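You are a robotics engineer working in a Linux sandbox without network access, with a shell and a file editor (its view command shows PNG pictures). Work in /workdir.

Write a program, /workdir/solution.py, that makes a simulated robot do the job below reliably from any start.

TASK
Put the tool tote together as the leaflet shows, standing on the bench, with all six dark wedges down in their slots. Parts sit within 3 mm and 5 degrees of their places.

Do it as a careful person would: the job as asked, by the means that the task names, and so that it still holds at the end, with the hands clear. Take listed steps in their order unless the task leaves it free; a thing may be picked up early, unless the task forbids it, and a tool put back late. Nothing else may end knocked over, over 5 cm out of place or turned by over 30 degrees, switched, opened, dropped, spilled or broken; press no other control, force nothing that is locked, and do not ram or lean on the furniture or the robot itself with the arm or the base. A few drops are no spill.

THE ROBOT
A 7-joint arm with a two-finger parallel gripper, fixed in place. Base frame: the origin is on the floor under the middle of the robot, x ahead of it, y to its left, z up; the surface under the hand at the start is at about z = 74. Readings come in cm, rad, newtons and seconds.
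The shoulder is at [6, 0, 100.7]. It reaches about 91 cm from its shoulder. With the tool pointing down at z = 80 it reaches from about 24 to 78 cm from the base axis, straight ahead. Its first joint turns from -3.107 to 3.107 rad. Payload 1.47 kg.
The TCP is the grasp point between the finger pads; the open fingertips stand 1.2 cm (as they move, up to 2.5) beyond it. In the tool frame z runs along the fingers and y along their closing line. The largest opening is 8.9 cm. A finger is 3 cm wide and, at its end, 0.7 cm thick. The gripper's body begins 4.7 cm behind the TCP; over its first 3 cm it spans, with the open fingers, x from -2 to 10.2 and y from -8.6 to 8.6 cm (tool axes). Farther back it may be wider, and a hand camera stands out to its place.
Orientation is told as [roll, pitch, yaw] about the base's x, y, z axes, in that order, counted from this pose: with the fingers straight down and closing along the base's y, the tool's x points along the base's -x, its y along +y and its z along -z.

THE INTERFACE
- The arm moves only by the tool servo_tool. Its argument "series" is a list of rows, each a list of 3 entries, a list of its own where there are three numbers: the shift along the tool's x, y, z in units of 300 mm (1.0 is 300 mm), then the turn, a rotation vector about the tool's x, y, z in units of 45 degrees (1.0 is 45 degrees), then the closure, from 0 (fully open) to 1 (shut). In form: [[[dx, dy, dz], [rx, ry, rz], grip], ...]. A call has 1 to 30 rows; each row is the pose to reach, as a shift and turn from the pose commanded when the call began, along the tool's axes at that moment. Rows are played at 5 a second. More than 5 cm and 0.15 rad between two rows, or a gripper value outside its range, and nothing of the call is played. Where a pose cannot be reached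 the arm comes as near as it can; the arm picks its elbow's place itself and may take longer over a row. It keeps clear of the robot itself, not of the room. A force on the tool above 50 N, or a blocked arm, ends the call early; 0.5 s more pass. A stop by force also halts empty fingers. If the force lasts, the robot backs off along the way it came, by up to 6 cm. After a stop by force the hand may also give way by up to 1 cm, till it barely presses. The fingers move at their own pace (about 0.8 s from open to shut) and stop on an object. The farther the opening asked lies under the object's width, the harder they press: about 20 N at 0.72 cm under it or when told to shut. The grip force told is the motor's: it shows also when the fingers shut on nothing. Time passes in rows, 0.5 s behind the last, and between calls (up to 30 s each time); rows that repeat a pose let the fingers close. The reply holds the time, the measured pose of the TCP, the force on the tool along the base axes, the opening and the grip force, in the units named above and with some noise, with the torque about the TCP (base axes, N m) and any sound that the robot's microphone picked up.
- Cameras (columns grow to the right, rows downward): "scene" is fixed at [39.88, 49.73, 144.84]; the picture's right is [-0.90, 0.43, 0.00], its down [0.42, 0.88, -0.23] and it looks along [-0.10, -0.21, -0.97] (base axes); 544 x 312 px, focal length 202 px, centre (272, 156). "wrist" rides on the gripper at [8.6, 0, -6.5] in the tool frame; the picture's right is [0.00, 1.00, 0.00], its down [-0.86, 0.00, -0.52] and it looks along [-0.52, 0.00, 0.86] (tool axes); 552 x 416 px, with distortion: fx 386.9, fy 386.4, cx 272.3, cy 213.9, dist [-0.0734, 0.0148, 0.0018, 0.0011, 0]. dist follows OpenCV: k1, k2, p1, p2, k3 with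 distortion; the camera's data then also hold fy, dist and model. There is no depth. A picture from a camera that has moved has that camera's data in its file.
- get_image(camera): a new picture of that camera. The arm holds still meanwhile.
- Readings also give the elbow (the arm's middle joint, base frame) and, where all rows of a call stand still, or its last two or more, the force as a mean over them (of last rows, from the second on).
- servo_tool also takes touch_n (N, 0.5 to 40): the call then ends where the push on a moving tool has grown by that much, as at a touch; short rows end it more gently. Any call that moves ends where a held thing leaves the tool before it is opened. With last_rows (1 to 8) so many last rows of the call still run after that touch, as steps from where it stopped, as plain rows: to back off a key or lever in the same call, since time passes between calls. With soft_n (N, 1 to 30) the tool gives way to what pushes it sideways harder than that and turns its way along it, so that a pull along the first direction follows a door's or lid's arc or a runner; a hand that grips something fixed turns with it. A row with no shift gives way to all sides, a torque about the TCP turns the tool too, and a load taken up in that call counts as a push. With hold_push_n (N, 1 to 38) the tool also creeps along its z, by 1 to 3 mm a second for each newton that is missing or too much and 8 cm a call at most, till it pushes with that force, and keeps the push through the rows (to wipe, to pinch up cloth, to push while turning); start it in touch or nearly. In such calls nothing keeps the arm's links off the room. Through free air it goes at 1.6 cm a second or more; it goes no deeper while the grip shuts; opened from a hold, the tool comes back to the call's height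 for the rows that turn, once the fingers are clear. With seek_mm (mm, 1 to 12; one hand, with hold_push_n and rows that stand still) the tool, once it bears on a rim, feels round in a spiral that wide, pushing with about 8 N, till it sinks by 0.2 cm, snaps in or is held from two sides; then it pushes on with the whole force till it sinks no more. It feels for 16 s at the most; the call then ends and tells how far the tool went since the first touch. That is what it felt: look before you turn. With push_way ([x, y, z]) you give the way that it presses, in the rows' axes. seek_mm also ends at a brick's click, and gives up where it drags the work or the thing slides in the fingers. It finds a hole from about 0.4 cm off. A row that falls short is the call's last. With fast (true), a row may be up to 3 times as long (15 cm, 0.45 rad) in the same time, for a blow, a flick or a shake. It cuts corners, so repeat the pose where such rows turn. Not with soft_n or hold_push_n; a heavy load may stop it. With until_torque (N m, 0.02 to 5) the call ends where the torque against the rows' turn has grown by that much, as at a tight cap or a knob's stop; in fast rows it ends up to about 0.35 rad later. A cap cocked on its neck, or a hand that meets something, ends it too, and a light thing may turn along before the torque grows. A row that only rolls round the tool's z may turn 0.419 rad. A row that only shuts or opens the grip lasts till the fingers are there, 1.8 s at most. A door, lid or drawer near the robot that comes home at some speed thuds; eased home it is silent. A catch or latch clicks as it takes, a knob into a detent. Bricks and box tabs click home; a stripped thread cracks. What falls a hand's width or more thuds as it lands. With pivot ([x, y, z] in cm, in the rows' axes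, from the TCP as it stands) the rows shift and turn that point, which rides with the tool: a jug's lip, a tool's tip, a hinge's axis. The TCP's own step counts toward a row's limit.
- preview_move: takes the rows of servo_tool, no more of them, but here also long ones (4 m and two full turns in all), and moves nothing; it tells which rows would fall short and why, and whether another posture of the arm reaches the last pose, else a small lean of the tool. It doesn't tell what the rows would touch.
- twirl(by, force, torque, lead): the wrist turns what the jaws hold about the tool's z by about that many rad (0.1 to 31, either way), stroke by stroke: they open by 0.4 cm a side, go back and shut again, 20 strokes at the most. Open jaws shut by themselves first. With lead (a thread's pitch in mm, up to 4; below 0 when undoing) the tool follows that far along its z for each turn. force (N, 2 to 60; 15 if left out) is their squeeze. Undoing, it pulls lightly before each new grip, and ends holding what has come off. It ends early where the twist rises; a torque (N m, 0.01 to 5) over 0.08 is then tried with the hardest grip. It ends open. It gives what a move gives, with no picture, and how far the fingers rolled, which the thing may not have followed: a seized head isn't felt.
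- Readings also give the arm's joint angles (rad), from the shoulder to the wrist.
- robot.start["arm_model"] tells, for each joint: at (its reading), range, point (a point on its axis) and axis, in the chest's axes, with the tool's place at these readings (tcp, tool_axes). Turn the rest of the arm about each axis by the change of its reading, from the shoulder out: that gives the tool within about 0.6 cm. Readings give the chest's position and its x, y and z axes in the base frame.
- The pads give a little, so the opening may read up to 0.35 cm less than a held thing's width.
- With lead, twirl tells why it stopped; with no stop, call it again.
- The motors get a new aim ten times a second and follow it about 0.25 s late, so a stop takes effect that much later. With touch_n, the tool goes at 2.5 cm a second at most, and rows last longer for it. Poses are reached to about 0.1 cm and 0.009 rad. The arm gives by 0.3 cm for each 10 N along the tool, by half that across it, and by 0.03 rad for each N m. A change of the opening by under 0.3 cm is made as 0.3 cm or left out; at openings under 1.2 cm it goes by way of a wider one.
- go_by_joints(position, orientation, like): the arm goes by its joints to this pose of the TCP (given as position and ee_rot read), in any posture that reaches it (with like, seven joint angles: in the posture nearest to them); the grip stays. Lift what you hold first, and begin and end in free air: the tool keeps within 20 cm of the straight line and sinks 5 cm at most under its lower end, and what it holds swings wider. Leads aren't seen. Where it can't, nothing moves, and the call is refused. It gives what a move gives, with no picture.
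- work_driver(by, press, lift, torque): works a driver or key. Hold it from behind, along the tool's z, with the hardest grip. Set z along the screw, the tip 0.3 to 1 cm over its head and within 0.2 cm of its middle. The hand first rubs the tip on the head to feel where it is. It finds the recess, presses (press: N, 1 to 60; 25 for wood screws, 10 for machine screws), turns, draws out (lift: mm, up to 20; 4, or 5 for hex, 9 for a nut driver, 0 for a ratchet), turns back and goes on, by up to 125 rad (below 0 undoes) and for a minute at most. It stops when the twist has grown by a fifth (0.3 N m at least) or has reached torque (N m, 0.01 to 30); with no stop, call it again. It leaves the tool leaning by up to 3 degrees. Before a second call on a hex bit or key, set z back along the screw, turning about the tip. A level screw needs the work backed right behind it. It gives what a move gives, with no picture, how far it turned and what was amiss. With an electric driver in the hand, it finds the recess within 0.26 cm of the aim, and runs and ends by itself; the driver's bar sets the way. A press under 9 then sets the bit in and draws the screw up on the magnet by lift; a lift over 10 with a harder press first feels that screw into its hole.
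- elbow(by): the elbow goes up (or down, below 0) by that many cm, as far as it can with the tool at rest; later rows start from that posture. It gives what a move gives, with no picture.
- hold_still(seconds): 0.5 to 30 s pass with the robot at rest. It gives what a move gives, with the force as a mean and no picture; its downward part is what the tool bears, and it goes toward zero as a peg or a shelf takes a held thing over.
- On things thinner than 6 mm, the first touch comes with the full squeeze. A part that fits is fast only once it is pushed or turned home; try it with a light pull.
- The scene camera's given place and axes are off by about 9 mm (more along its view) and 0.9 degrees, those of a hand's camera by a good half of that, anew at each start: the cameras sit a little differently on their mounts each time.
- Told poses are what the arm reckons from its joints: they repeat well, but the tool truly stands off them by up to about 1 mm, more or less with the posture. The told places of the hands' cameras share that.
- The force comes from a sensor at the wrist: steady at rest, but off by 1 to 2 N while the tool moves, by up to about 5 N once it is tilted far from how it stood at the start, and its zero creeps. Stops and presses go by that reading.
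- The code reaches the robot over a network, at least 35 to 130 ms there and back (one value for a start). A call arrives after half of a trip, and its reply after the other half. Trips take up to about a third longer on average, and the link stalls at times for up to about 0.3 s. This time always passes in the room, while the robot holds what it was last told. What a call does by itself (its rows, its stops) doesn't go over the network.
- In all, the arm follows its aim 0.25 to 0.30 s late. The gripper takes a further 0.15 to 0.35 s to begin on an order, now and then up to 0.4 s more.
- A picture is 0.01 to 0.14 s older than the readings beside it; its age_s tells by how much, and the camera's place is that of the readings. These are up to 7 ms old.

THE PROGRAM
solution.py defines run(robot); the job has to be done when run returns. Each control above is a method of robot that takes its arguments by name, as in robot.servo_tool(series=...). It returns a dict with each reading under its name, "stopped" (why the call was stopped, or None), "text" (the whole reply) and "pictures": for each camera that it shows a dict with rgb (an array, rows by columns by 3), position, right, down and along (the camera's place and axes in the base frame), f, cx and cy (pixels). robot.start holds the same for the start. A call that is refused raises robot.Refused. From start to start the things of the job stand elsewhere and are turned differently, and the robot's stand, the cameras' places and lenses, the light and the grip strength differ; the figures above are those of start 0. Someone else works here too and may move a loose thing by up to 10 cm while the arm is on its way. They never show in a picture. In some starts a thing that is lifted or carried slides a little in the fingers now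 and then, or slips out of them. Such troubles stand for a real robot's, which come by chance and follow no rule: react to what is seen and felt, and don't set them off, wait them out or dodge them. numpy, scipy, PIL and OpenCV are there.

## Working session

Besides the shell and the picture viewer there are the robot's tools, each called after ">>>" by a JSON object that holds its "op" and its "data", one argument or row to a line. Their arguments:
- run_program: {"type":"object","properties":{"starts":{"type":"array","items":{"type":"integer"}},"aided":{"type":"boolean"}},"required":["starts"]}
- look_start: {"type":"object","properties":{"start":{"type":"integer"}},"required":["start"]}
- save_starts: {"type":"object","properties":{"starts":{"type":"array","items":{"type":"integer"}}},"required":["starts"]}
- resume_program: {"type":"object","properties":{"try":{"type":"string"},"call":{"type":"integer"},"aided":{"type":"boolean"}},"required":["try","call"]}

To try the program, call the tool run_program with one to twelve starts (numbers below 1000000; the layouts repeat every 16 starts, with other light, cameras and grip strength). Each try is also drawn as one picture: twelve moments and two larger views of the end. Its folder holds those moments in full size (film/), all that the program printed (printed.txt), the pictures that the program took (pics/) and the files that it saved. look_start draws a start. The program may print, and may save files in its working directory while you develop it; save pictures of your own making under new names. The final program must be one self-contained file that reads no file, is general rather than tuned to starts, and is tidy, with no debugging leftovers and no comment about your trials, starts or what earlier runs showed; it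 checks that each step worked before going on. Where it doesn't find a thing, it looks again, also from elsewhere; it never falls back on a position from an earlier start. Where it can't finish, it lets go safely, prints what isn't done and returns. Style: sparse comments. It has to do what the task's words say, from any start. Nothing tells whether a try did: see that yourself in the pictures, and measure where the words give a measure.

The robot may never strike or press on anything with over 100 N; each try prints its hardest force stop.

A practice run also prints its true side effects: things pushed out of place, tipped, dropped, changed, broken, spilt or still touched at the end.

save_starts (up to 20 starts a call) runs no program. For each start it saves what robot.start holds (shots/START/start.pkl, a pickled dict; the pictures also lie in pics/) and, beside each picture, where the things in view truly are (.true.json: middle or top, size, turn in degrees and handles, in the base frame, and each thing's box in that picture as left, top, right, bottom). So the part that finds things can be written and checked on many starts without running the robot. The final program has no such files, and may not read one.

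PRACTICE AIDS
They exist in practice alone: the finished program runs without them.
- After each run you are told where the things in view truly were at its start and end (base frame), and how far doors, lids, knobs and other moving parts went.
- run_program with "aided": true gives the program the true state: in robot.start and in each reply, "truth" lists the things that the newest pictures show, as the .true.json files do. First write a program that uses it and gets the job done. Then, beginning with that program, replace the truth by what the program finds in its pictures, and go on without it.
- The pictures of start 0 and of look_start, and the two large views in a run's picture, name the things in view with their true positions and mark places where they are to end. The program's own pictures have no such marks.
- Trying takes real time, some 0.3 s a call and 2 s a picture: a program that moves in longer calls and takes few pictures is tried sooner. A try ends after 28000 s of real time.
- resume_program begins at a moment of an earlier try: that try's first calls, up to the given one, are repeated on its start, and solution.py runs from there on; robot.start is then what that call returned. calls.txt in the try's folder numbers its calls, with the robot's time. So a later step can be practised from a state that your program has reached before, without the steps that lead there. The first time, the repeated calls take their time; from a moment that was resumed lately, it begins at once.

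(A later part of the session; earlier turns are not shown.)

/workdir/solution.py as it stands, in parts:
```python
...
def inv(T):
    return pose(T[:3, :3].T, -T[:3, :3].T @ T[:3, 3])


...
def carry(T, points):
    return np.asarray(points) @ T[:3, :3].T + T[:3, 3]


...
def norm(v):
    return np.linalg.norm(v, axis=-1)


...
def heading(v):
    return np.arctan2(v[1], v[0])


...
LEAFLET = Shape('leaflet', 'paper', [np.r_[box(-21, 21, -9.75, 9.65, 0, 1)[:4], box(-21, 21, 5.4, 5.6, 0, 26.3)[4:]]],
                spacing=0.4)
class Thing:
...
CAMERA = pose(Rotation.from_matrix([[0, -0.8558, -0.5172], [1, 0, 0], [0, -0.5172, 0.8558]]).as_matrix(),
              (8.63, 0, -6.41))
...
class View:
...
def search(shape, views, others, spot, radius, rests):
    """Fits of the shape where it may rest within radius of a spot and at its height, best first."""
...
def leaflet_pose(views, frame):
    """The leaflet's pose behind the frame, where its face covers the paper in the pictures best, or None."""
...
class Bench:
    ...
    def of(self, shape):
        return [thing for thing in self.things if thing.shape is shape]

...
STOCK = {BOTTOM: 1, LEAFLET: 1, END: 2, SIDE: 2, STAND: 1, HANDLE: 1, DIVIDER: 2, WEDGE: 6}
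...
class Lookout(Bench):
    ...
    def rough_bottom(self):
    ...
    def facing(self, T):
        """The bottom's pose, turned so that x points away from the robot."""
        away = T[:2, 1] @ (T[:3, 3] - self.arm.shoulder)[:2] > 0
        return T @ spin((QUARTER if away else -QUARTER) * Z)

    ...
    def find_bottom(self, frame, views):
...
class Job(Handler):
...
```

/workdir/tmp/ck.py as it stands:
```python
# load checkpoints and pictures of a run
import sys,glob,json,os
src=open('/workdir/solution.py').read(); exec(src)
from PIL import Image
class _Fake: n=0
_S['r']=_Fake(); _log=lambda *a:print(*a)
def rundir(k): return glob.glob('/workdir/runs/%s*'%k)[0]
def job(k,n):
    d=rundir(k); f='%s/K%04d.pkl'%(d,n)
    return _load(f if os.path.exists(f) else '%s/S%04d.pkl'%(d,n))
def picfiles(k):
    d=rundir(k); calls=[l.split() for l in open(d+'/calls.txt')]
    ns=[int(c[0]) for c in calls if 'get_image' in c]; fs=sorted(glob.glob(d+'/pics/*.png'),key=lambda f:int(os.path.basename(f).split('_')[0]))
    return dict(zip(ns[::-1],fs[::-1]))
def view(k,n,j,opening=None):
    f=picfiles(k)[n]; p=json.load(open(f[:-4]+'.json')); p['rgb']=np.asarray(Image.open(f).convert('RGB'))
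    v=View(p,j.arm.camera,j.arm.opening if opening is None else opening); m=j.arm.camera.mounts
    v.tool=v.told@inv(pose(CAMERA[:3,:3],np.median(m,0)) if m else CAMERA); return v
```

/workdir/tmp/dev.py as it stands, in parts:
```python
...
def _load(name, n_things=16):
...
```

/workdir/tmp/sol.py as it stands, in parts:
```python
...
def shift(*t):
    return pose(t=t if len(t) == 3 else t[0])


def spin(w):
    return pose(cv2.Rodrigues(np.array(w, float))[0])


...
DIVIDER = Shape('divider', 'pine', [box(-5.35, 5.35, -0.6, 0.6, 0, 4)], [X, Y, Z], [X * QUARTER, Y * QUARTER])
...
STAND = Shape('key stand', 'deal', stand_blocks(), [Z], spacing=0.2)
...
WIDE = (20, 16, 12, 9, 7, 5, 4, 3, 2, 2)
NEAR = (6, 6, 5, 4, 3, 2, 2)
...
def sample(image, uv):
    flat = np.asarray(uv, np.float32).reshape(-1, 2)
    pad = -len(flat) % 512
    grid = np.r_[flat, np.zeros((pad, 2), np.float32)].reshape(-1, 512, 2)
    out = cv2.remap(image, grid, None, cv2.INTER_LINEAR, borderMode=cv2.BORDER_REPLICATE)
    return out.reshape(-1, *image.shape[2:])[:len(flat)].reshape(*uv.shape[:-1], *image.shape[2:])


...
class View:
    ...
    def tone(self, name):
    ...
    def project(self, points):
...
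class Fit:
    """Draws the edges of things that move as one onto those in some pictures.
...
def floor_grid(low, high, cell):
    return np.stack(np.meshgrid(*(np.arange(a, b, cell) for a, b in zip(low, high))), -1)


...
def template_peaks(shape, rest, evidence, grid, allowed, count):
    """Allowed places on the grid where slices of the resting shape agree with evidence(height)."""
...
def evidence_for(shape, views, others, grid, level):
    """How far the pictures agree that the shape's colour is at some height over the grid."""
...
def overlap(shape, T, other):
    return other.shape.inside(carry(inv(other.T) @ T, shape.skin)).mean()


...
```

```bash
cd /workdir; cat > tmp/t7.py <<'EOF'
exec(open('/workdir/solution.py').read())
import glob,json,os,pickle,time
from PIL import Image
run_='/workdir/runs/051_start353'
fs=sorted(glob.glob(run_+'/pics/*wrist.png'),key=lambda f:int(os.path.basename(f).split('_')[0]))[1:]
class R:
    start=pickle.load(open('/workdir/shots/353/start.pkl','rb'))
    class Refused(Exception): pass
def load(f):
    p=json.load(open(f[:-4]+'.json')); p['rgb']=np.asarray(Image.open(f).convert('RGB')); return p
j=Job(R())
def mk(f):
    v=View(load(f),j.arm.camera,8.88); v.tool=v.told@inv(CAMERA); return v
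j.arm.view_of=lambda name,cam,opening=None: View(load(run_+'/pics/002_scene.png'),cam)
frame=j.rough_bottom()
views=[mk(f) for f in fs[:11]]
b=j.find_bottom(frame,views); j.bottom,j.things=b,[b]
frame=j.facing(b.T)
def nov(target,*a):
    print('   close look at',np.round(target,1)); return []
j.view=nov
def stock(views):
    spot=carry(frame,(0,-5,0))
    for shape,number in STOCK.items():
        while len(j.of(shape))<number:
            if shape is LEAFLET: T=leaflet_pose(views,frame)
            else:
                fits=search(shape,views,j.things,spot,62,shape.rests[:1])
                print(shape.name,[(f.T[:3,3].round(1).tolist(),round(np.degrees(heading(f.T[:3,0]))),round(f.score,2),f.count) for f in fits[:4]],flush=True)
                T=fits[0].T if fits and fits[0].score>0.55 else None
            if T is None: break
            j.things.append(Thing(shape,T))
stock(views)
print('spot',carry(frame,(0,-5,0)))
for k,f in enumerate(fs[:26]):
    v=mk(f); d=v.T[:3,2]; p=v.T[:3,3]+d*(74-v.T[2,3])/d[2]; print(k,os.path.basename(f),p.round(0),round(norm(p-v.T[:3,3])))
for t in json.load(open('/workdir/shots/353/pics/000_scene.true.json')) if 1 else []: print(str(t)[:160])
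EOF
export OMP_NUM_THREADS=1; time python3 tmp/t7.py 2>&1 | cut -c1-260
```

```text
end [([79.0, 22.0, 73.9], 137, np.float64(0.86), np.int64(514))]
end [([44.4, 55.4, 73.9], -46, np.float64(0.88), np.int64(641))]
side [([76.1, 8.8, 73.9], 42, np.float64(0.88), np.int64(332))]
side [([39.0, 56.9, 73.9], 41, np.float64(0.89), np.int64(229))]
key stand [([46.8, 22.8, 73.9], 135, np.float64(0.85), np.int64(398))]
handle bar [([73.0, 23.7, 73.9], 44, np.float64(0.9), np.int64(490))]
divider [([85.7, 5.2, 73.9], 48, np.float64(0.81), np.int64(144))]
divider [([44.3, 43.4, 73.9], 123, np.float64(0.25), np.int64(236)), ([77.8, -23.2, 73.9], 94, np.float64(0.19), np.int64(64)), ([78.4, -24.6, 73.9], 108, np.float64(0.19), np.int64(68)), ([80.9, -22.1, 73.9], 138, np.float64(0.13), np.int64(76))]
wedge [([53.1, 50.2, 73.9], 44, np.float64(0.88), np.int64(248))]
wedge [([65.7, 38.4, 73.9], 167, np.float64(0.83), np.int64(215))]
wedge [([33.5, 42.6, 73.9], 109, np.float64(0.82), np.int64(216))]
wedge [([67.6, 12.7, 73.9], 131, np.float64(0.85), np.int64(232))]
wedge [([66.2, 46.4, 73.9], 42, np.float64(0.84), np.int64(170))]
wedge [([29.6, 33.4, 73.9], 62, np.float64(0.82), np.int64(117))]
spot [58.34251804 28.60201153 73.89395898]
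0 006_wrist.png [74. 29. 74.] 51
1 009_wrist.png [88. 10. 74.] 51
2 013_wrist.png [79. -1. 74.] 42
3 017_wrist.png [64.  5. 74.] 42
4 020_wrist.png [57. 32. 74.] 42
5 024_wrist.png [50. 28. 74.] 42
6 028_wrist.png [57. 32. 74.] 42
7 031_wrist.png [31. 48. 74.] 42
8 033_wrist.png [37. 60. 74.] 42
9 036_wrist.png [49. 61. 74.] 50
10 038_wrist.png [60. 46. 74.] 50
11 041_wrist.png [20. 46. 74.] 50
12 045_wrist.png [38. 16. 74.] 42
13 049_wrist.png [ 69. -12.  74.] 50
14 052_wrist.png [88. -8. 74.] 50
15 058_wrist.png [92. 21. 74.] 50
16 060_wrist.png [74. 45. 74.] 50
17 064_wrist.png [59. 64. 74.] 50
18 066_wrist.png [28. 65. 74.] 50
19 070_wrist.png [56. 33. 74.] 42
20 075_wrist.png [76. 20. 74.] 31
21 078_wrist.png [78. 22. 74.] 25
22 084_wrist.png [63.  3. 74.] 27
23 096_wrist.png [61.  5. 74.] 31
24 101_wrist.png [68. 38. 74.] 20
25 104_wrist.png [64. 39. 74.] 13
time_s
things
real	0m24.045s
user	0m23.889s
sys	0m0.477s
```

```bash
cd /workdir; cat >> tmp/t7.py <<'EOF'
pickle.dump([(t.shape.name,t.T) for t in j.things],open('/workdir/tmp/t7.pkl','wb'))
T=shift(32.5,57.7,j.level)@spin(np.radians(39)*Z)
for spans in (WIDE,NEAR):
  f=Fit([Thing(DIVIDER,T)],views,j.things,spans=spans); print('truth fit',f.T[:3,3].round(2),f.score,f.count,[round(overlap(DIVIDER,f.T,o),2) for o in j.things])
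spot=carry(frame,(0,-5,0)); grid=floor_grid(spot[:2]-66,spot[:2]+66,0.4)
ev=functools.lru_cache(None)(evidence_for(DIVIDER,views,j.things,grid,spot[2]))
allowed=norm(grid-spot[:2])<62
st=j.of(STAND)[0].T[:2]
print('stand line',(np.array([32.5,57.7])-st[:,3])@st[:,1]*np.sign(st[:,1]@st[:,3]))
allowed&=(grid-st[:,3])@st[:,1]*np.sign(st[:,1]@st[:,3])>-10
for m,P in template_peaks(DIVIDER,DIVIDER.rests[0],ev,grid,allowed,20): print(round(m,2),P[:2,3].round(1),round(np.degrees(heading(P[:3,0]))))
print(DIVIDER.hull.min(0),DIVIDER.hull.max(0))
rows=[]
for v in views:
    uv,ok=v.project(np.array([[32.5,57.7,77.0]]))
    if ok[0]:
        u,w=uv[0].astype(int); cr=lambda im: cv2.resize(cv2.copyMakeBorder(im,80,80,80,80,0)[w:w+160,u:u+160],None,fx=2,fy=2)
        g=lambda n: np.dstack([v.tone(n)*255]*3).astype(np.uint8)
        rows.append(np.hstack([cr(v.image[...,::-1].astype(np.uint8))]+[cr(g(n)) for n in ('pine','paper','bench')]))
        top=v.project(carry(f.T,np.array([[k,0,DIVIDER.hull[:,2].max()] for k in (-2,0,2)])))[0]
        print((sample(v.colour,top)-v.camera.bench).round(3).tolist(),sample(v.image,top).round().tolist())
cv2.imwrite('/workdir/tmp/v.png',np.vstack(rows))
EOF
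export OMP_NUM_THREADS=1; time python3 tmp/t7.py 2>&1 | cut -c1-330 | tail -n 32
```

```text
24 101_wrist.png [68. 38. 74.] 20
25 104_wrist.png [64. 39. 74.] 13
time_s
things
truth fit [33.56 56.99 73.89] 0.5359542786717836 133 [np.float64(0.0), np.float64(0.0), np.float64(0.0), np.float64(0.0), np.float64(0.0), np.float64(0.0), np.float64(0.0), np.float64(0.0), np.float64(0.0), np.float64(0.0), np.float64(0.0), np.float64(0.0), np.float64(0.0), np.float64(0.0), np.float64(0.0)]
truth fit [32.58 57.76 73.89] 0.5069752054958068 142 [np.float64(0.0), np.float64(0.0), np.float64(0.0), np.float64(0.0), np.float64(0.0), np.float64(0.0), np.float64(0.0), np.float64(0.0), np.float64(0.0), np.float64(0.0), np.float64(0.0), np.float64(0.0), np.float64(0.0), np.float64(0.0), np.float64(0.0)]
stand line 14.579774954771148
0.41 [48.7 39. ] 117
0.38 [50.3 37. ] 128
0.35 [47.5 41. ] 117
0.34 [ 79.5 -23.8] 117
0.34 [51.5 35. ] 128
0.33 [ 82.7 -27. ] 96
0.31 [ 81.1 -25.4] 106
0.31 [ 86.3 -26.6] 138
0.3 [38.3 29.8] 128
0.29 [46.7 38.2] 106
0.28 [ 78.3 -21.8] 117
0.27 [ 84.7 -25. ] 138
0.26 [39.9 28.2] 128
0.26 [36.7 31.4] 138
0.25 [56.7 39.8] 128
0.25 [49.9 41. ] 64
0.25 [ 80.7 -21.4] 128
0.25 [53.1 33.4] 128
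0.25 [ 83.1 -23.4] 138
0.24 [47.9 36.2] 117
[-5.35 -0.6   0.  ] [5.35 0.6  4.  ]
[[-0.04500000178813934, 0.013000000268220901, 0.3930000066757202], [-0.03500000014901161, 0.028999999165534973, 0.3840000033378601], [-0.0430000014603138, 0.03200000151991844, 0.39399999380111694]] [[252.0, 236.0, 197.0], [252.0, 234.0, 191.0], [253.0, 237.0, 193.0]]
[[-0.07999999821186066, -0.003000000026077032, 0.4350000023841858], [-0.06800000369548798, 0.010999999940395355, 0.4259999990463257], [-0.06700000166893005, 0.008999999612569809, 0.42500001192092896]] [[254.0, 247.0, 209.0], [254.0, 244.0, 204.0], [255.0, 244.0, 204.0]]
[[-0.07199999690055847, -0.017000000923871994, 0.375], [-0.06800000369548798, -0.012000000104308128, 0.367000013589859], [-0.06499999761581421, -0.01600000075995922, 0.36500000953674316]] [[241.0, 232.0, 199.0], [239.0, 229.0, 197.0], [240.0, 229.0, 197.0]]
[[-0.06599999964237213, -0.017999999225139618, 0.34700000286102295], [-0.057999998331069946, -0.008999999612569809, 0.328000009059906], [-0.06400000303983688, -0.007000000216066837, 0.33899998664855957]] [[240.0, 231.0, 199.0], [236.0, 224.0, 192.0], [238.0, 228.0, 193.0]]
real	0m24.968s
user	0m24.866s
sys	0m0.377s
```

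View /workdir/tmp/v.png

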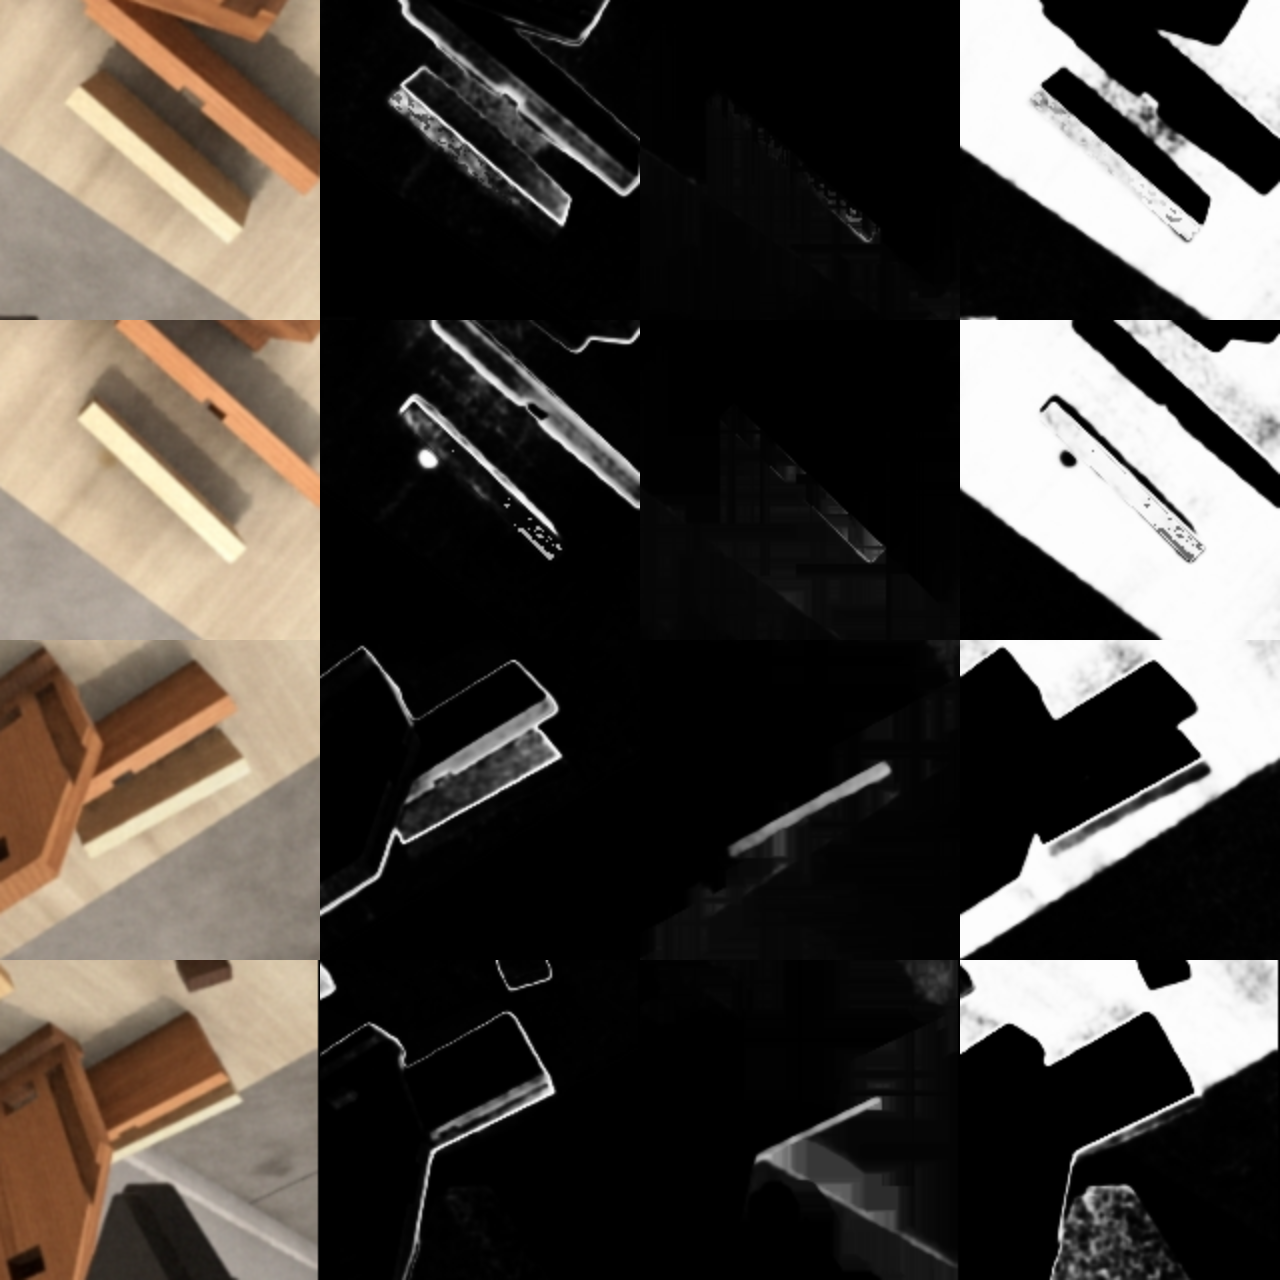

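```bash
cd /workdir; df -h . | tail -1; for d in runs/*; do n=$(ls $d/pics 2>/dev/null | wc -l); k=$(ls $d/*.pkl 2>/dev/null | wc -l); echo -n "$(basename $d):$n/$k "; done | fold -w 200; echo; ls tmp | tr '\n' ' '
```

```text
/dev/vda        252G   15G   68G  18% /
002_start1:2/0 003_start14:0/13 004_start14:0/23 005_start9:0/49 006_start9:0/4 007_start9:0/0 008_start14:0/1 011_start14:0/0 012_start14:0/0 013_start14:0/0 014_start0:0/1 014_start6:0/1 015_start1:
0/1 015_start10:0/1 015_start12:0/1 015_start2:0/1 015_start4:0/1 015_start8:0/1 015_start9:0/1 016_start6:0/10 017_start12:0/30 018_start4:0/53 019_start4:0/52 020_start11:0/70 020_start12:0/56 021_s
tart12:0/131 022_start12:0/68 023_start33:0/177 023_start34:0/208 023_start39:0/353 023_start45:0/70 024_start200:0/142 024_start201:0/138 024_start202:0/28 024_start203:0/177 024_start204:0/140 024_s
tart205:0/98 024_start206:0/73 024_start207:0/187 024_start208:0/36 024_start209:0/212 025_start210:0/214 025_start211:0/216 025_start212:0/298 025_start213:0/187 025_start214:0/133 025_start215:0/94 
025_start216:0/95 025_start217:0/252 025_start218:0/256 025_start219:0/180 025_start220:0/214 025_start221:0/196 026_start222:0/182 026_start223:0/210 026_start224:0/179 026_start225:0/204 026_start22
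6:0/183 026_start227:0/240 026_start228:0/185 026_start229:0/201 026_start230:0/196 026_start231:0/214 026_start232:0/183 026_start233:0/165 027_start233:0/29 028_start234:418/220 028_start235:684/351
 028_start236:332/170 028_start237:400/200 028_start238:466/210 028_start239:424/219 028_start240:236/120 028_start241:596/295 028_start242:446/214 028_start243:440/252 028_start244:368/187 028_start2
45:398/199 029_start238:434/201 029_start240:350/176 029_start246:366/186 029_start247:362/183 029_start248:380/188 029_start249:352/176 029_start250:366/188 029_start251:450/220 029_start252:386/193 
029_start253:424/213 029_start254:370/187 029_start255:462/218 030_start256:340/171 030_start257:282/150 030_start258:490/232 030_start259:354/177 030_start260:372/189 030_start261:366/186 030_start26
2:360/183 030_start263:372/189 030_start264:370/186 030_start265:346/175 030_start266:770/142 030_start267:486/238 031_start268:360/179 031_start269:390/197 031_start270:444/220 031_start271:474/212 0
31_start272:364/181 031_start273:598/268 031_start274:76/0 031_start275:410/209 031_start276:532/273 031_start277:352/179 031_start278:376/189 031_start279:502/252 038_start271:4/0 039_start274:98/0 0
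40_start280:418/207 040_start281:388/191 040_start282:350/177 040_start283:354/178 040_start284:340/171 040_start285:394/201 040_start286:384/190 040_start287:366/182 040_start288:352/176 040_start289
:376/190 040_start290:400/200 040_start291:406/205 041_start292:414/211 041_start293:386/192 041_start294:404/207 041_start295:384/196 041_start296:344/173 041_start297:368/181 041_start298:546/227 04
1_start299:514/249 041_start300:330/164 041_start301:432/214 041_start302:370/188 041_start303:368/184 042_start298:158/25 043_start298:0/1 044_start298:68/25 045_start274:11094/117 045_start304:424/2
11 045_start305:366/187 045_start306:370/189 045_start307:428/217 045_start308:364/185 045_start309:472/236 045_start310:458/230 045_start311:384/191 045_start312:454/220 045_start313:354/174 045_star
t314:422/214 046_start315:466/0 046_start316:342/0 046_start317:356/0 046_start318:386/0 046_start319:422/0 046_start320:388/0 046_start321:370/0 046_start322:388/0 046_start323:498/0 046_start324:270
/0 046_start325:374/0 046_start326:440/0 047_start324:990/510 048_start1061:368/182 048_start1096:398/197 048_start324:382/194 048_start327:382/192 048_start328:380/187 048_start329:358/180 048_start3
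30:382/195 048_start331:426/217 048_start332:396/181 048_start333:358/182 048_start334:392/189 048_start335:452/211 049_start335:42/12 050_start336:344/173 050_start337:426/216 050_start338:440/222 05
0_start339:354/179 050_start340:366/185 050_start341:376/191 050_start342:382/192 050_start343:416/211 050_start344:396/185 050_start345:372/189 050_start346:380/191 050_start347:394/200 051_start348:
338/0 051_start349:366/0 051_start350:438/0 051_start351:358/0 051_start352:352/0 051_start353:1568/0 051_start354:398/0 051_start355:392/0 051_start356:380/0 051_start357:390/0 051_start358:364/0 051
_start359:380/0 
L.py Lc.py Lr.py P14.pkl P9.pkl a.txt a1.py a10.py a11.py a12.py a13.py a2.py a3.py a4.py a5.py a6.py a7.py a8.py a9.py b.txt b1.py b10.py b11.py b12.py b13.py b14.py b15.py b2.py b3.py b4.py b5.py b6.py b7.py b8.py b9.py ck.py col.py crop.py d1.py dev.py dev_built.py draw.py e1.py e2.py e3.py e4.py e5.py e50.py e6.py e7.py e8.py e9.py ed.py fg2.py fin.py fing.py fitgeo.py h9.pkl heldlow.py lay.py lg.sh m0.png m1.png m1.txt m2.txt mc_109.pkl mc_14.pkl mc_142.pkl mc_155.pkl mc_29.pkl mc_78.pkl mont.py o.txt o0.txt o1.txt o11.txt o2.txt p.png post.pkl post.py post.txt post2.py reopen.py sheet.py showsurvey.py sol.py sol_dev.py sol_dev031.py sol_run25.py solution_029_dev.py solution_046.py solution_051.py src_026 src_028 src_029 src_030 src_031 src_040 src_045 src_046 src_048 src_050 src_051 src_bak1 src_bak2 src_bak3 src_bak4 t1.py t10.py t11.out t11.py t12.py t13.py t14.py t15.py t16.py t17.py t18.py t19.py t2.py t20.py t21.py t22.py t23.py t24.py t25.py t26.py t27.py t28.py t29.py t3.py t30.py t31.py t32.py t33.py t332.py t335.py t34.py t4.py t40.py t41.py t42.py t43.py t44.py t45.py t46.py t5.py t6.py t7.pkl t7.py t8.py t9.py tones.py v.png v1.png v2.png v3.png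 # notes
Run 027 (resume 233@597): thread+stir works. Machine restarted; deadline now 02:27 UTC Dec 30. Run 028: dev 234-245
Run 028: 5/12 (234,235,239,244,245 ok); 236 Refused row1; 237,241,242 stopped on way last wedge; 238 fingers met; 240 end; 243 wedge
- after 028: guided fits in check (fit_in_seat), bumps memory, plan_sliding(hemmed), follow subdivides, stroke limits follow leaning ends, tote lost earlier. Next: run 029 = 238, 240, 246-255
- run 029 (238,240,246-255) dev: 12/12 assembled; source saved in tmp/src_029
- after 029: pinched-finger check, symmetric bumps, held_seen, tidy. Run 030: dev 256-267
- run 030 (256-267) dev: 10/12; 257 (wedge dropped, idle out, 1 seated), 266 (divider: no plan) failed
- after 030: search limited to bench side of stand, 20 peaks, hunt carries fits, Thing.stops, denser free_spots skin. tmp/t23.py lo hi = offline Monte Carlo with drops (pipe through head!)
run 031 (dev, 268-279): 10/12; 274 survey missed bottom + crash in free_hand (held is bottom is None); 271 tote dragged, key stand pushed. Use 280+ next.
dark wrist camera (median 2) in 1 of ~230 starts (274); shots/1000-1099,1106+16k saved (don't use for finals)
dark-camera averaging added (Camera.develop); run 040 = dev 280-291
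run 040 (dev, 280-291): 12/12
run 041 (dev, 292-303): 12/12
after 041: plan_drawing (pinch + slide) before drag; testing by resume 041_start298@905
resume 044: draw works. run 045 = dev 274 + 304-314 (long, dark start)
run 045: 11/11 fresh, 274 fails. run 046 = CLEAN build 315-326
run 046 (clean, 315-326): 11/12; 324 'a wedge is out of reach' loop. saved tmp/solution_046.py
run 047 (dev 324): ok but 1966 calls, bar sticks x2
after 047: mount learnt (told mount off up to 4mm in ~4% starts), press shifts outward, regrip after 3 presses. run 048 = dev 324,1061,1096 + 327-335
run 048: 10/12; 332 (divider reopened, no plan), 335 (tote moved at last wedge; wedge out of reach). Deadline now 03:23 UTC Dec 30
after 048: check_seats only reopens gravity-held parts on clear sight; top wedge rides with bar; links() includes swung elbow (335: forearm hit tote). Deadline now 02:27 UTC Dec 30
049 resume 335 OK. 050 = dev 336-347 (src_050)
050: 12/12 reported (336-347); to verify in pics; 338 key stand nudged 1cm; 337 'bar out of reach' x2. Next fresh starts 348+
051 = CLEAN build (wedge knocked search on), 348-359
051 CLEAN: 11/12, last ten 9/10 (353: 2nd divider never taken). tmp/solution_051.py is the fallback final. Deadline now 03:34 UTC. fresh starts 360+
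```

```bash
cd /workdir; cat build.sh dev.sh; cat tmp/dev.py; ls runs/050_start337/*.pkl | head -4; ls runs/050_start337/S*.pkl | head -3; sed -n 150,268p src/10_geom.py
```

```text
#!/bin/bash
cd /workdir; cat src/[1-9]*.py > solution.py; cp solution.py tmp/sol.py
for f in "$@"; do cat $f >> solution.py; done
#!/bin/bash
# dev.sh "python config"
cd /workdir; sed "s|^#DEVCONF|$1|" tmp/dev.py > tmp/dev_built.py; ./build.sh tmp/dev_built.py; python3 -c "import ast;ast.parse(open('solution.py').read())"


# ======== dev wrapper
import pickle, os, time, traceback
RESUME = None
STOP_AFTER = None
MAX_TROUBLE = 2
#DEVCONF
class _R:
    def __init__(s, robot): s.robot, s.start, s.n, s.Refused = robot, robot.start, 0, robot.Refused
    def __getattr__(s, name):
        f = getattr(s.robot, name)
        def g(**k):
            s.n += 1
            o = f(**k)
            if name != 'get_image' and (o['stopped'] or 'out of reach' in o['text'] or 'sound' in o['text'].lower()):
                _log('  !', name, o['stopped'], [l for l in o['text'].split('\n') if 'reach' in l or 'ound' in l])
            return o
        return g
_LOG = []
_S = {'job': None, 'pic': 0, 'r': None}
def _log(*a):
    with open('log.txt', 'a') as f: f.write('%4d %s\n' % (_S['r'].n, ' '.join(str(x) for x in a).replace('np.float64', '')))
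def _r(v, n=2): return np.round(v, n).tolist()
SH = {s.name: s for s in (BOTTOM, END, SIDE, DIVIDER, HANDLE, WEDGE, STAND, LEAFLET)}
class _P(pickle.Pickler):
    def persistent_id(s, o): return o.name if isinstance(o, Shape) else 'robot' if isinstance(o, _R) else None
class _U(pickle.Unpickler):
    def persistent_load(s, i): return _S['r'] if i == 'robot' else SH[i]
    def find_class(s, m, n): return globals()[n] if n in ('Job', 'Arm', 'Thing', 'Seat', 'Camera', 'View', 'Plan', 'Chart') else super().find_class(m, n)
def _state(o): return {k: v for k, v in o.__dict__.items()}
def _save(name):
    j = _S['job']; d = _state(j); a = _state(j.arm); a['reply'] = {k: v for k, v in a['reply'].items() if k != 'pictures'}
    a['camera'] = _state(a['camera']); d['arm'] = a; d['skyline'] = None
    objs = j.things + [s for st in j.steps for s in st]
    class P(_P):
        def persistent_id(s, o):
            if isinstance(o, (Thing, Seat)): return 'obj%d' % objs.index(o)
            return _P.persistent_id(s, o)
    P(open(name, 'wb')).dump((d, [_state(o) for o in objs]))
def _load(name, n_things=16):
    objs = {}
    class U(_U):
        def persistent_load(s, i):
            if i.startswith('obj'): return objs.setdefault(int(i[3:]), object.__new__(Thing))
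            return _U.persistent_load(s, i)
    d, states = U(open(name, 'rb')).load()
    for k, st in enumerate(states):
        o = objs.setdefault(k, object.__new__(Thing)); o.__dict__.update(st)
        if 'gates' in st: o.__class__ = Seat
    j = object.__new__(Job); a = object.__new__(Arm); a.__dict__.update(d['arm']); c = Camera(); c.__dict__.update(a.camera); a.camera = c
    j.__dict__.update(d); j.arm = a
    if not hasattr(j, 'square'):
        j.set_outline(np.c_[j.outline[:, :2], j.outline[:, 0] * 0 + 74], j.facing(j.bottom.T)[:, 0])
    j.skyline = j.relief(j.things, 7)
    if not hasattr(j, 'bumps'): j.bumps = []
    if not hasattr(j, 'taken_hold'): j.taken_hold = j.hold
    for s, new in zip(sum(j.steps, []), sum(leaflet_steps(), [])):
        for k in 'short', 'rise', 'stance', 'misses': setattr(s, k, getattr(new, k))
    return j
def _overlay(j, v):
    im = cv2.resize(v.image[..., ::-1].astype(np.uint8), None, fx=2, fy=2, interpolation=cv2.INTER_CUBIC)
    for t in j.things:
        for p in (v.project(carry(t.T, t.shape.edges[v.visible(t, j.things)]))[0] * 2 + .5).round().astype(int):
            im[p[1]:p[1] + 2, p[0]:p[0] + 2] = (0, 0, 255) if t.lost else (255, 0, 255) if t is j.held else (255, 255, 0) if t in j.tote() else (0, 255, 0)
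    return im
def _wrap(cls, name, before=None, after=None):
    old = getattr(cls, name)
    def f(self, *a, **k):
        if before: before(self, *a, **k)
        o = old(self, *a, **k)
        if after: after(self, o, *a, **k)
        return o
    setattr(cls, name, f)
def _after_look(j, v, **k):
    n = _S['r'].n
    cv2.imwrite('L%04d.jpg' % n, _overlay(j, v), [1, 85]); _save('K%04d.pkl' % n)
    msg = ''
    if j.held:
        f = Fit([j.held], [v], j.things, IN_HAND / 100, v.tool, (2, 2)); h = j.hold @ _S.get('hold0', np.eye(4))
        msg = 'held %.2f/%d d%s r%s' % (f.score, f.count, _r(h[:3, 3]), _r(rotvec(h), 3))
        s = _S.get('seat')
        if s:
            left = j.depth_left(s, j.held.T); w = j.place_of(s, left); leads = [-14 * s.way + 0.8 * Z] if s.shape is HANDLE else s.leads
            msg += ' left %.2f miss %s rot %s' % (left, _r((carry(j.held.T, leads) - carry(w, leads)) @ j.bottom.T[:3, :3] * 10, 1), _r(rotvec(j.held.T @ inv(w)) @ j.bottom.T[:3, :3], 3))
    s = j.steps[4][0]
    for t in j.loose(HANDLE):
        if t is not j.held and len(j.tote()) > 10 and j.engaged(s, t.T): msg += ' bar left %.2f' % j.depth_left(s, t.T)
    f = Fit(j.tote(), [v], j.things, IN_PLAY / 100, None, (2, 2))
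    _log('look', msg, 'tote %.2f/%d' % (f.score, f.count), _r(j.bottom.T[:3, 3]), [_r(rotvec(t.T @ inv(j.bottom.T @ t.seat.T)) @ j.bottom.T[:3, 1], 3) for t in j.tote() if t.shape is END and len(j.tote()) > 10] or '', [t.shape.name for t in j.things if t.lost] or '')
def _before_next(j):
    seats = j.open_seats()
    _S['seat'] = None; _save('S%04d.pkl' % _S['r'].n)
    done = sum(bool(s.thing) for st in j.steps for s in st)
    _log('== next', seats[0].shape.name, 'done', done, 'clock', j.arm.reply.get('clock'), 'cpu', round(time.process_time()))
    if STOP_AFTER is not None and done >= STOP_AFTER: raise SystemExit
def _before_take(j, p):
    _S['hold0'] = p.G
    _log('take', p.thing.shape.name, _r(p.thing.middle, 1), 'G', _r(p.G[:3, 3]), 'tilt', _r(tilts(p.thing.T @ p.twin @ p.grip)), 'w', p.width, 'goal', _r(p.goal if np.ndim(p.goal) == 0 else p.goal[:3, 3], 1))
_wrap(Lookout, 'look', None, _after_look)
_wrap(Job, 'do_next', _before_next)
def _before_free(j):
    if _S.get('troubles', 0) > MAX_TROUBLE: raise SystemExit
_wrap(Job, 'free_hand', _before_free)
_wrap(Job, 'take', _before_take, lambda j, o, p: _log('  opening', j.arm.opening))
_wrap(Job, 'insert', lambda j, s, u: _S.update(seat=s))
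_wrap(Job, 'align', lambda j, s, g: _log('align', g, s.misses))
_wrap(Job, 'creep', lambda j, *a: _S.update(n0=_S['r'].n, F=[]), lambda j, o, *a: _log('  creep', o, 'steps', _S['r'].n - _S['n0'] - 1, 'of', _r(a[1]), 'F', [_r(-f @ a[0], 1) for f, g in _S['F']]))
_wrap(Arm, 'follow', None, lambda a, o, *x, **k: _S.setdefault('F', []).append((a.felt, np.array(a.reply['ft_force']))))
_wrap(Job, 'check', None, lambda j, o, s, t, *a: _log('check', bool(s.thing), t.lost, _r((inv(j.bottom.T @ s.T) @ t.T)[:3, 3]), _r(rotvec(inv(j.bottom.T @ s.T) @ t.T), 3)))
_wrap(Job, 'push', lambda j, s, b: _log('push', _r(j.depth_left(s, b.T))))
_wrap(Job, 'withdraw', lambda j, *a: _log('withdraw'))
_wrap(Lookout, 'candidates', None, lambda j, o, *a: _log('  cand', [(_r(f.score), int(f.count), _r(carry(f.T, a[0].middle), 1), _r(f.T[2, :3], 1)) for f in sorted(o, key=lambda f: -f.score)[:3]], 'cpu', round(time.process_time())))
_wrap(Job, 'find_tote_from_above', None, lambda j, o: _log('from above', not j.bottom.lost, _r(j.bottom.T[:3, 3])))
_wrap(Job, 'drag', lambda j, t: _log('drag', t.shape.name, _r(t.middle, 1)))
_wrap(Job, 'pass_ledge', lambda j, s: _log('pass_ledge'))
_wrap(Bench, 'low_way', None, lambda j, o, *a: _S.update(low=o))
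_wrap(Bench, 'route', lambda j, *a: _S.update(low='-'), lambda j, o, *a: j.held and _log('  route', 'short' if _S['low'] == '-' else 'NONE' if _S['low'] is None else 'low' if (o[0] + o[1])[0] is _S['low'][0] else 'OLD', len(o[0]), len(o[1]), 'top', _r(max(carry(T @ j.hold, j.held.shape.hull)[:, 2].min() for T in o[0] + o[1]) - j.level, 1)))
_wrap(Job, 'press', lambda j, *a: _log('press'))
_wrap(Job, 'set_down', lambda j, *a: _log('set_down'))
_wrap(Job, 'feed', lambda j, s, l: _log('feed', _r(l)))
_wrap(Arm, 'force', None, lambda a, o: _S.get('seat') and _S['seat'].shape is HANDLE and _log('  force', _r(o @ _S['job'].bottom.T[:3, :3]), _r(np.array(a.reply['wrist_torque']) @ _S['job'].bottom.T[:3, :3])))
_wrap(Job, 'advance', lambda j, s, l: _log('advance', _r(l)))
_wrap(Job, 'inspect', lambda j: _log('inspect'), lambda j, o: _log('  inspected', len(j.tote())))
_wrap(Lookout, 'find_again', lambda j, t, g: _log('find', t.shape.name, _r(t.middle, 1)), lambda j, o, t, g: _log('  found', _r(t.middle, 1), 'up', _r(t.T[2, :3])))
_wrap(Lookout, 'survey', None, lambda j, o: _log('survey', len(j.things), 'level', _r(j.level), 'cam', _r(j.arm.camera.offset[:3, 3]), 'mount', _r(np.median(j.arm.camera.mounts, 0) - CAMERA[:3, 3], 3)))
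_oi = Trouble.__init__
Trouble.__init__ = lambda s, m: (_log('TROUBLE', m), _oi(s, m), _S.update(troubles=_S.get('troubles', 0) + (3 if 'not to be seen' in m else 1)))[1]
_run = run
def run(robot):
    r = _S['r'] = _R(robot)
    try:
        if RESUME:
            r.n = int(RESUME[-8:-4]); j = _S['job'] = _load(RESUME); j.assemble(); j.stand_clear()
        else:
            _wrap(Job, '__init__', None, lambda j, o, rb: _S.update(job=j)); _run(r)
    except SystemExit: pass
    except Exception: _log(traceback.format_exc()); print(traceback.format_exc()[-400:])
    j = _S['job']; print('seated', sum(bool(s.thing) for st in j.steps for s in st), 'cpu', round(time.process_time()))
_wrap(Job, 'thread', lambda j, s, l: (_log('thread'), _S.update(F=[])), lambda j, o, s, l: _log('  threaded', _r(j.depth_left(s, j.held.T)), [_r(f @ j.bottom.T[:3, :3], 1) for f, g in _S['F'][-3:]], [_r(f @ j.way_out(s), 1) for f, g in _S['F']]))
_wrap(Job, 'stir', lambda j, *a: _log('  stir'))
_lw = lengthwise
def lengthwise(thing, fit, views, others):
    o = _lw(thing, fit, views, others); d = (inv(fit.T) @ o.T)[0, 3]
    if abs(d) > 0.3: _log('  lengthwise', _r(d), _r(fit.score), _r(o.score))
    return o
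runs/050_start337/K0030.pkl
runs/050_start337/K0033.pkl
runs/050_start337/K0038.pkl
runs/050_start337/K0048.pkl
runs/050_start337/S0026.pkl
runs/050_start337/S0048.pkl
runs/050_start337/S0070.pkl
        return norm(carry(A, self.hull) - carry(B, self.hull)).max()

    def gap(self, other, T, most=4.0):
        """How far it is to another solid that stands at T in this one's frame."""
        if norm(carry(T, other.middle) - self.middle) > self.radius + other.radius + most:
            return most
        for solid, points in ((self, carry(T, other.skin)), (other, carry(inv(T), self.skin))):
            points = points[((points > solid.low - most) & (points < solid.high + most)).all(1)]
            if len(points) and most > 0:
                most = min(most, solid.distance(points).min())
        return most


class Shape(Solid):
    """A kind of thing, with points along its edges and over its skin.

    twins are the half turns that leave it the same, rests the ways it can lie on a bench.
    """

    def __init__(self, name, tone, blocks, twins=(), rests=(), spacing=0.12):
        super().__init__(blocks)
        self.name, self.tone = name, tone
        self.twins = [np.eye(4)] + [spin_about(self.middle, np.pi * axis) for axis in twins]
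        self.rests = [self.set_down(spin(w)) for w in [(0, 0, 0), *rests]]
        self.trace_edges(spacing)
        self.skin = skin_of(self.blocks, 1.2 if self.radius > 20 else 0.8)

    def set_down(self, T):
        x, y, _ = carry(T, self.middle)
        return shift(-x, -y, -carry(T, self.hull)[:, 2].min()) @ T

    def trace_edges(self, spacing):
        angles = (np.arange(24) + 0.37) * np.pi / 12
        pairs = [(i, (i + 1) % 4) for i in range(4)]
        pairs += [(i + 4, j + 4) for i, j in pairs] + [(i, i + 4) for i in range(4)]
        rows = []
        for block, (i, j) in itertools.product(self.blocks, pairs):
            length = norm(block[j] - block[i])
            if length < 0.2:
                continue
            n = max(1, int(length / spacing))
            along = (block[j] - block[i]) / length
            points = block[i] + np.outer((np.arange(n) + 0.5) / n * length, along)
            u = unit(np.cross(along, [0.3, 0.5, 0.8]))
            ring = np.outer(np.cos(angles), u) + np.outer(np.sin(angles), np.cross(along, u))
            for point, solid in zip(points, self.inside(points[:, None] + 0.01 * ring)):
                if solid.sum() not in (0, 12, 24):
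                    rows.append([*point, *along, *unit(ring[~solid].mean(0)), np.cos(solid.mean() * np.pi)])
        rows = np.array(rows)
        keys = np.c_[rows[:, :3] * 1.3 / spacing, np.abs(rows[:, 3:6]) * 5].round()
        rows = rows[np.sort(np.unique(keys, axis=0, return_index=True)[1])]
        self.edges, self.along, self.outward, self.sharpness = rows[:, :3], rows[:, 3:6], rows[:, 6:9], rows[:, 9]
        self.range = 11 / ((np.arange(len(rows)) * 0.618) % 1 + 0.01)  # from afar fewer points will do


def slotted_tip(x0, y, half, z0, z1):
    near, far, slot = 11.445, 12.725, 0.64
    return [box(x0, near, y - half, y + half, z0, z1), box(far, 14, y - half, y + half, z0, z1),
            box(near, far, y - half, y - slot, z0, z1), box(near, far, y + slot, y + half, z0, z1)]


def end_blocks():
    def roof(y):
        return 16.4 - (y - 2.6) * 7.2 / 4.3

    return [box(-1.7, 1.7, -6.9, 6.9, 0, 1.2), box(-0.7, 0.7, -6.9, 6.9, 1.2, 2.56),
            box(-0.7, 0.7, -1.26, 1.26, 2.56, 4.04), box(-0.7, 0.7, -2.6, 2.6, 4.04, 13.36),
            box(-0.7, 0.7, -2.6, 2.6, 15.04, 16.4), box(-0.7, -0.65, -1.24, 1.24, 13.36, 15.04),
            *mirrored([box(-0.7, 0.7, 1.24, 2.6, 13.36, 15.04), box(-0.7, 0.7, 3.94, 4.96, 2.56, 4.04),
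                       box(-0.7, 0.7, 2.6, 4.96, 4.04, 16.4, roof(4.96)),
                       box(-0.7, 0.2, 4.96, 6.24, 2.56, roof(4.96), roof(6.24)),
                       box(-0.7, 0.7, 6.24, 6.9, 2.56, roof(6.24), 9.2)], Y)]


def wedge_blocks():
    tip = np.r_[box(-0.4, 0.4, -0.4, 0.4, 0, 1)[:4], box(-0.585, 0.585, -0.585, 0.585, 0, 0.6)[4:]]
    return [box(-0.6, 0.6, -1.2, 1.2, 2.2, 4.2), box(-0.585, 0.585, -0.585, 0.585, 0.6, 2.2), tip]


def stand_blocks():
    cuts = [-16.2] + [(i - 2.5) * 5.6 + d for i in range(6) for d in (-0.67, 0.67)] + [16.2]
    return mirrored([box(-16.2, 16.2, 0.67, 1.8, 0, 2.8)], Y) + [
        box(a, b, -0.67, 0.67, 0, 2.8) for a, b in zip(cuts[::2], cuts[1::2])]


QUARTER = np.pi / 2
BOTTOM = Shape('bottom', 'beech', [box(-10, 10, -4.95, 4.95, 2.6, 4)] + mirrored(
    [box(5.2, 8, -4.95, 4.95, 0, 2.6)] + mirrored(slotted_tip(10, 2.6, 1.3, 2.6, 4), Y), X), [Z])
END = Shape('end', 'cherry', end_blocks(), [], [X * QUARTER, -X * QUARTER, Y * 1.637, Y * -1.637])
SIDE = Shape('side', 'cherry', [box(-10.45, 10.45, -0.6, 0.2, 0, 5.4), box(-2.76, 2.76, 0.2, 0.6, 0, 5.4)]
             + mirrored([box(4.04, 10.45, 0.2, 0.6, 0, 5.4)], X), [Y], [X * QUARTER, -X * QUARTER, Y * QUARTER])
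DIVIDER = Shape('divider', 'pine', [box(-5.35, 5.35, -0.6, 0.6, 0, 4)], [X, Y, Z], [X * QUARTER, Y * QUARTER])
HANDLE = Shape('handle bar', 'pine', mirrored(slotted_tip(0, 0, 1.2, 0, 1.6), X), [X, Y, Z],
               [X * QUARTER, Y * QUARTER])
WEDGE = Shape('wedge', 'walnut', wedge_blocks(), [Z], [Y * QUARTER, X * QUARTER, X * 1.222, X * np.pi], 0.08)
STAND = Shape('key stand', 'deal', stand_blocks(), [Z], spacing=0.2)
LEAFLET = Shape('leaflet', 'paper', [np.r_[box(-21, 21, -9.75, 9.65, 0, 1)[:4], box(-21, 21, 5.4, 5.6, 0, 26.3)[4:]]],
                spacing=0.4)


class Thing:
    seat, lost, sought = None, False, False
    stops = ()  # the spots where it has been set down

    def __init__(self, shape, T):
        self.shape, self.T = shape, T

    @property
    def middle(self):
        return carry(self.T, self.shape.middle)

    @property
    def corners(self):
        return carry(self.T, self.shape.hull)

    @property
    def skin(self):
        return carry(self.T, self.shape.skin)
```

```bash
cd /workdir; sed -i 's|src=open(./workdir/solution.py.).read(); exec(src)|src="".join(open(f).read() for f in sorted(glob.glob("/workdir/src/[1-9]*.py")))+open("/workdir/tmp/dev.py").read(); exec(src)|' tmp/ck.py; head -4 tmp/ck.py
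cat > tmp/ds.py <<'EOF'
exec(open('/workdir/tmp/ck.py').read())
D={}
for d in sorted(glob.glob('/workdir/runs/0[2-5]*')):
    k=os.path.basename(d); S=sorted(glob.glob(d+'/S*.pkl'))
    if not S or not glob.glob(d+'/pics/*') or k[:3] in('042','044','049','047') or '274' in k: continue
    n=int(S[0][-8:-4])
    try: j=_load(S[0])
    except Exception as e: print(k,e); continue
    if len(j.things)!=16: print(k,len(j.things))
    pf=picfiles(k); fs=[pf[c] for c in sorted(pf) if c<=n and 'wrist' in pf[c]]
    D[k]=dict(things=[(t.shape.name,t.T) for t in j.things],bench=j.arm.camera.bench,offset=j.arm.camera.offset,level=j.level,files=fs)
fs=sorted(glob.glob('/workdir/runs/051_start353/pics/*wrist.png'),key=lambda f:int(os.path.basename(f).split('_')[0]))[1:12]
D['051_start353']=dict(things=pickle.load(open('/workdir/tmp/t7.pkl','rb'))+[('divider',shift(32.58,57.76,73.89)@spin(np.radians(39)*Z))],bench=None,offset=None,level=73.89,files=fs)
pickle.dump(D,open('/workdir/tmp/ds.pkl','wb')); print(len(D))
EOF
export OMP_NUM_THREADS=1; time python3 tmp/ds.py 2>&1 | tail -n 12
cat > tmp/t8.py <<'EOF'
src=open('/workdir/tmp/t7.py').read().split("def nov")[0]; exec(src)
D=pickle.load(open('/workdir/tmp/ds.pkl','rb')); D['051_start353'].update(bench=j.arm.camera.bench,offset=j.arm.camera.offset); pickle.dump(D,open('/workdir/tmp/ds.pkl','wb')); print(j.arm.camera.bench)
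EOF
python3 tmp/t8.py
```

```text
# load checkpoints and pictures of a run
import sys,glob,json,os
src="".join(open(f).read() for f in sorted(glob.glob("/workdir/src/[1-9]*.py")))+open("/workdir/tmp/dev.py").read(); exec(src)
from PIL import Image
030_start266 15
031_start273 15
107
[0.10976914 0.16537918 5.0869656 ]
real	0m2.888s
user	0m2.668s
sys	0m0.142s
```

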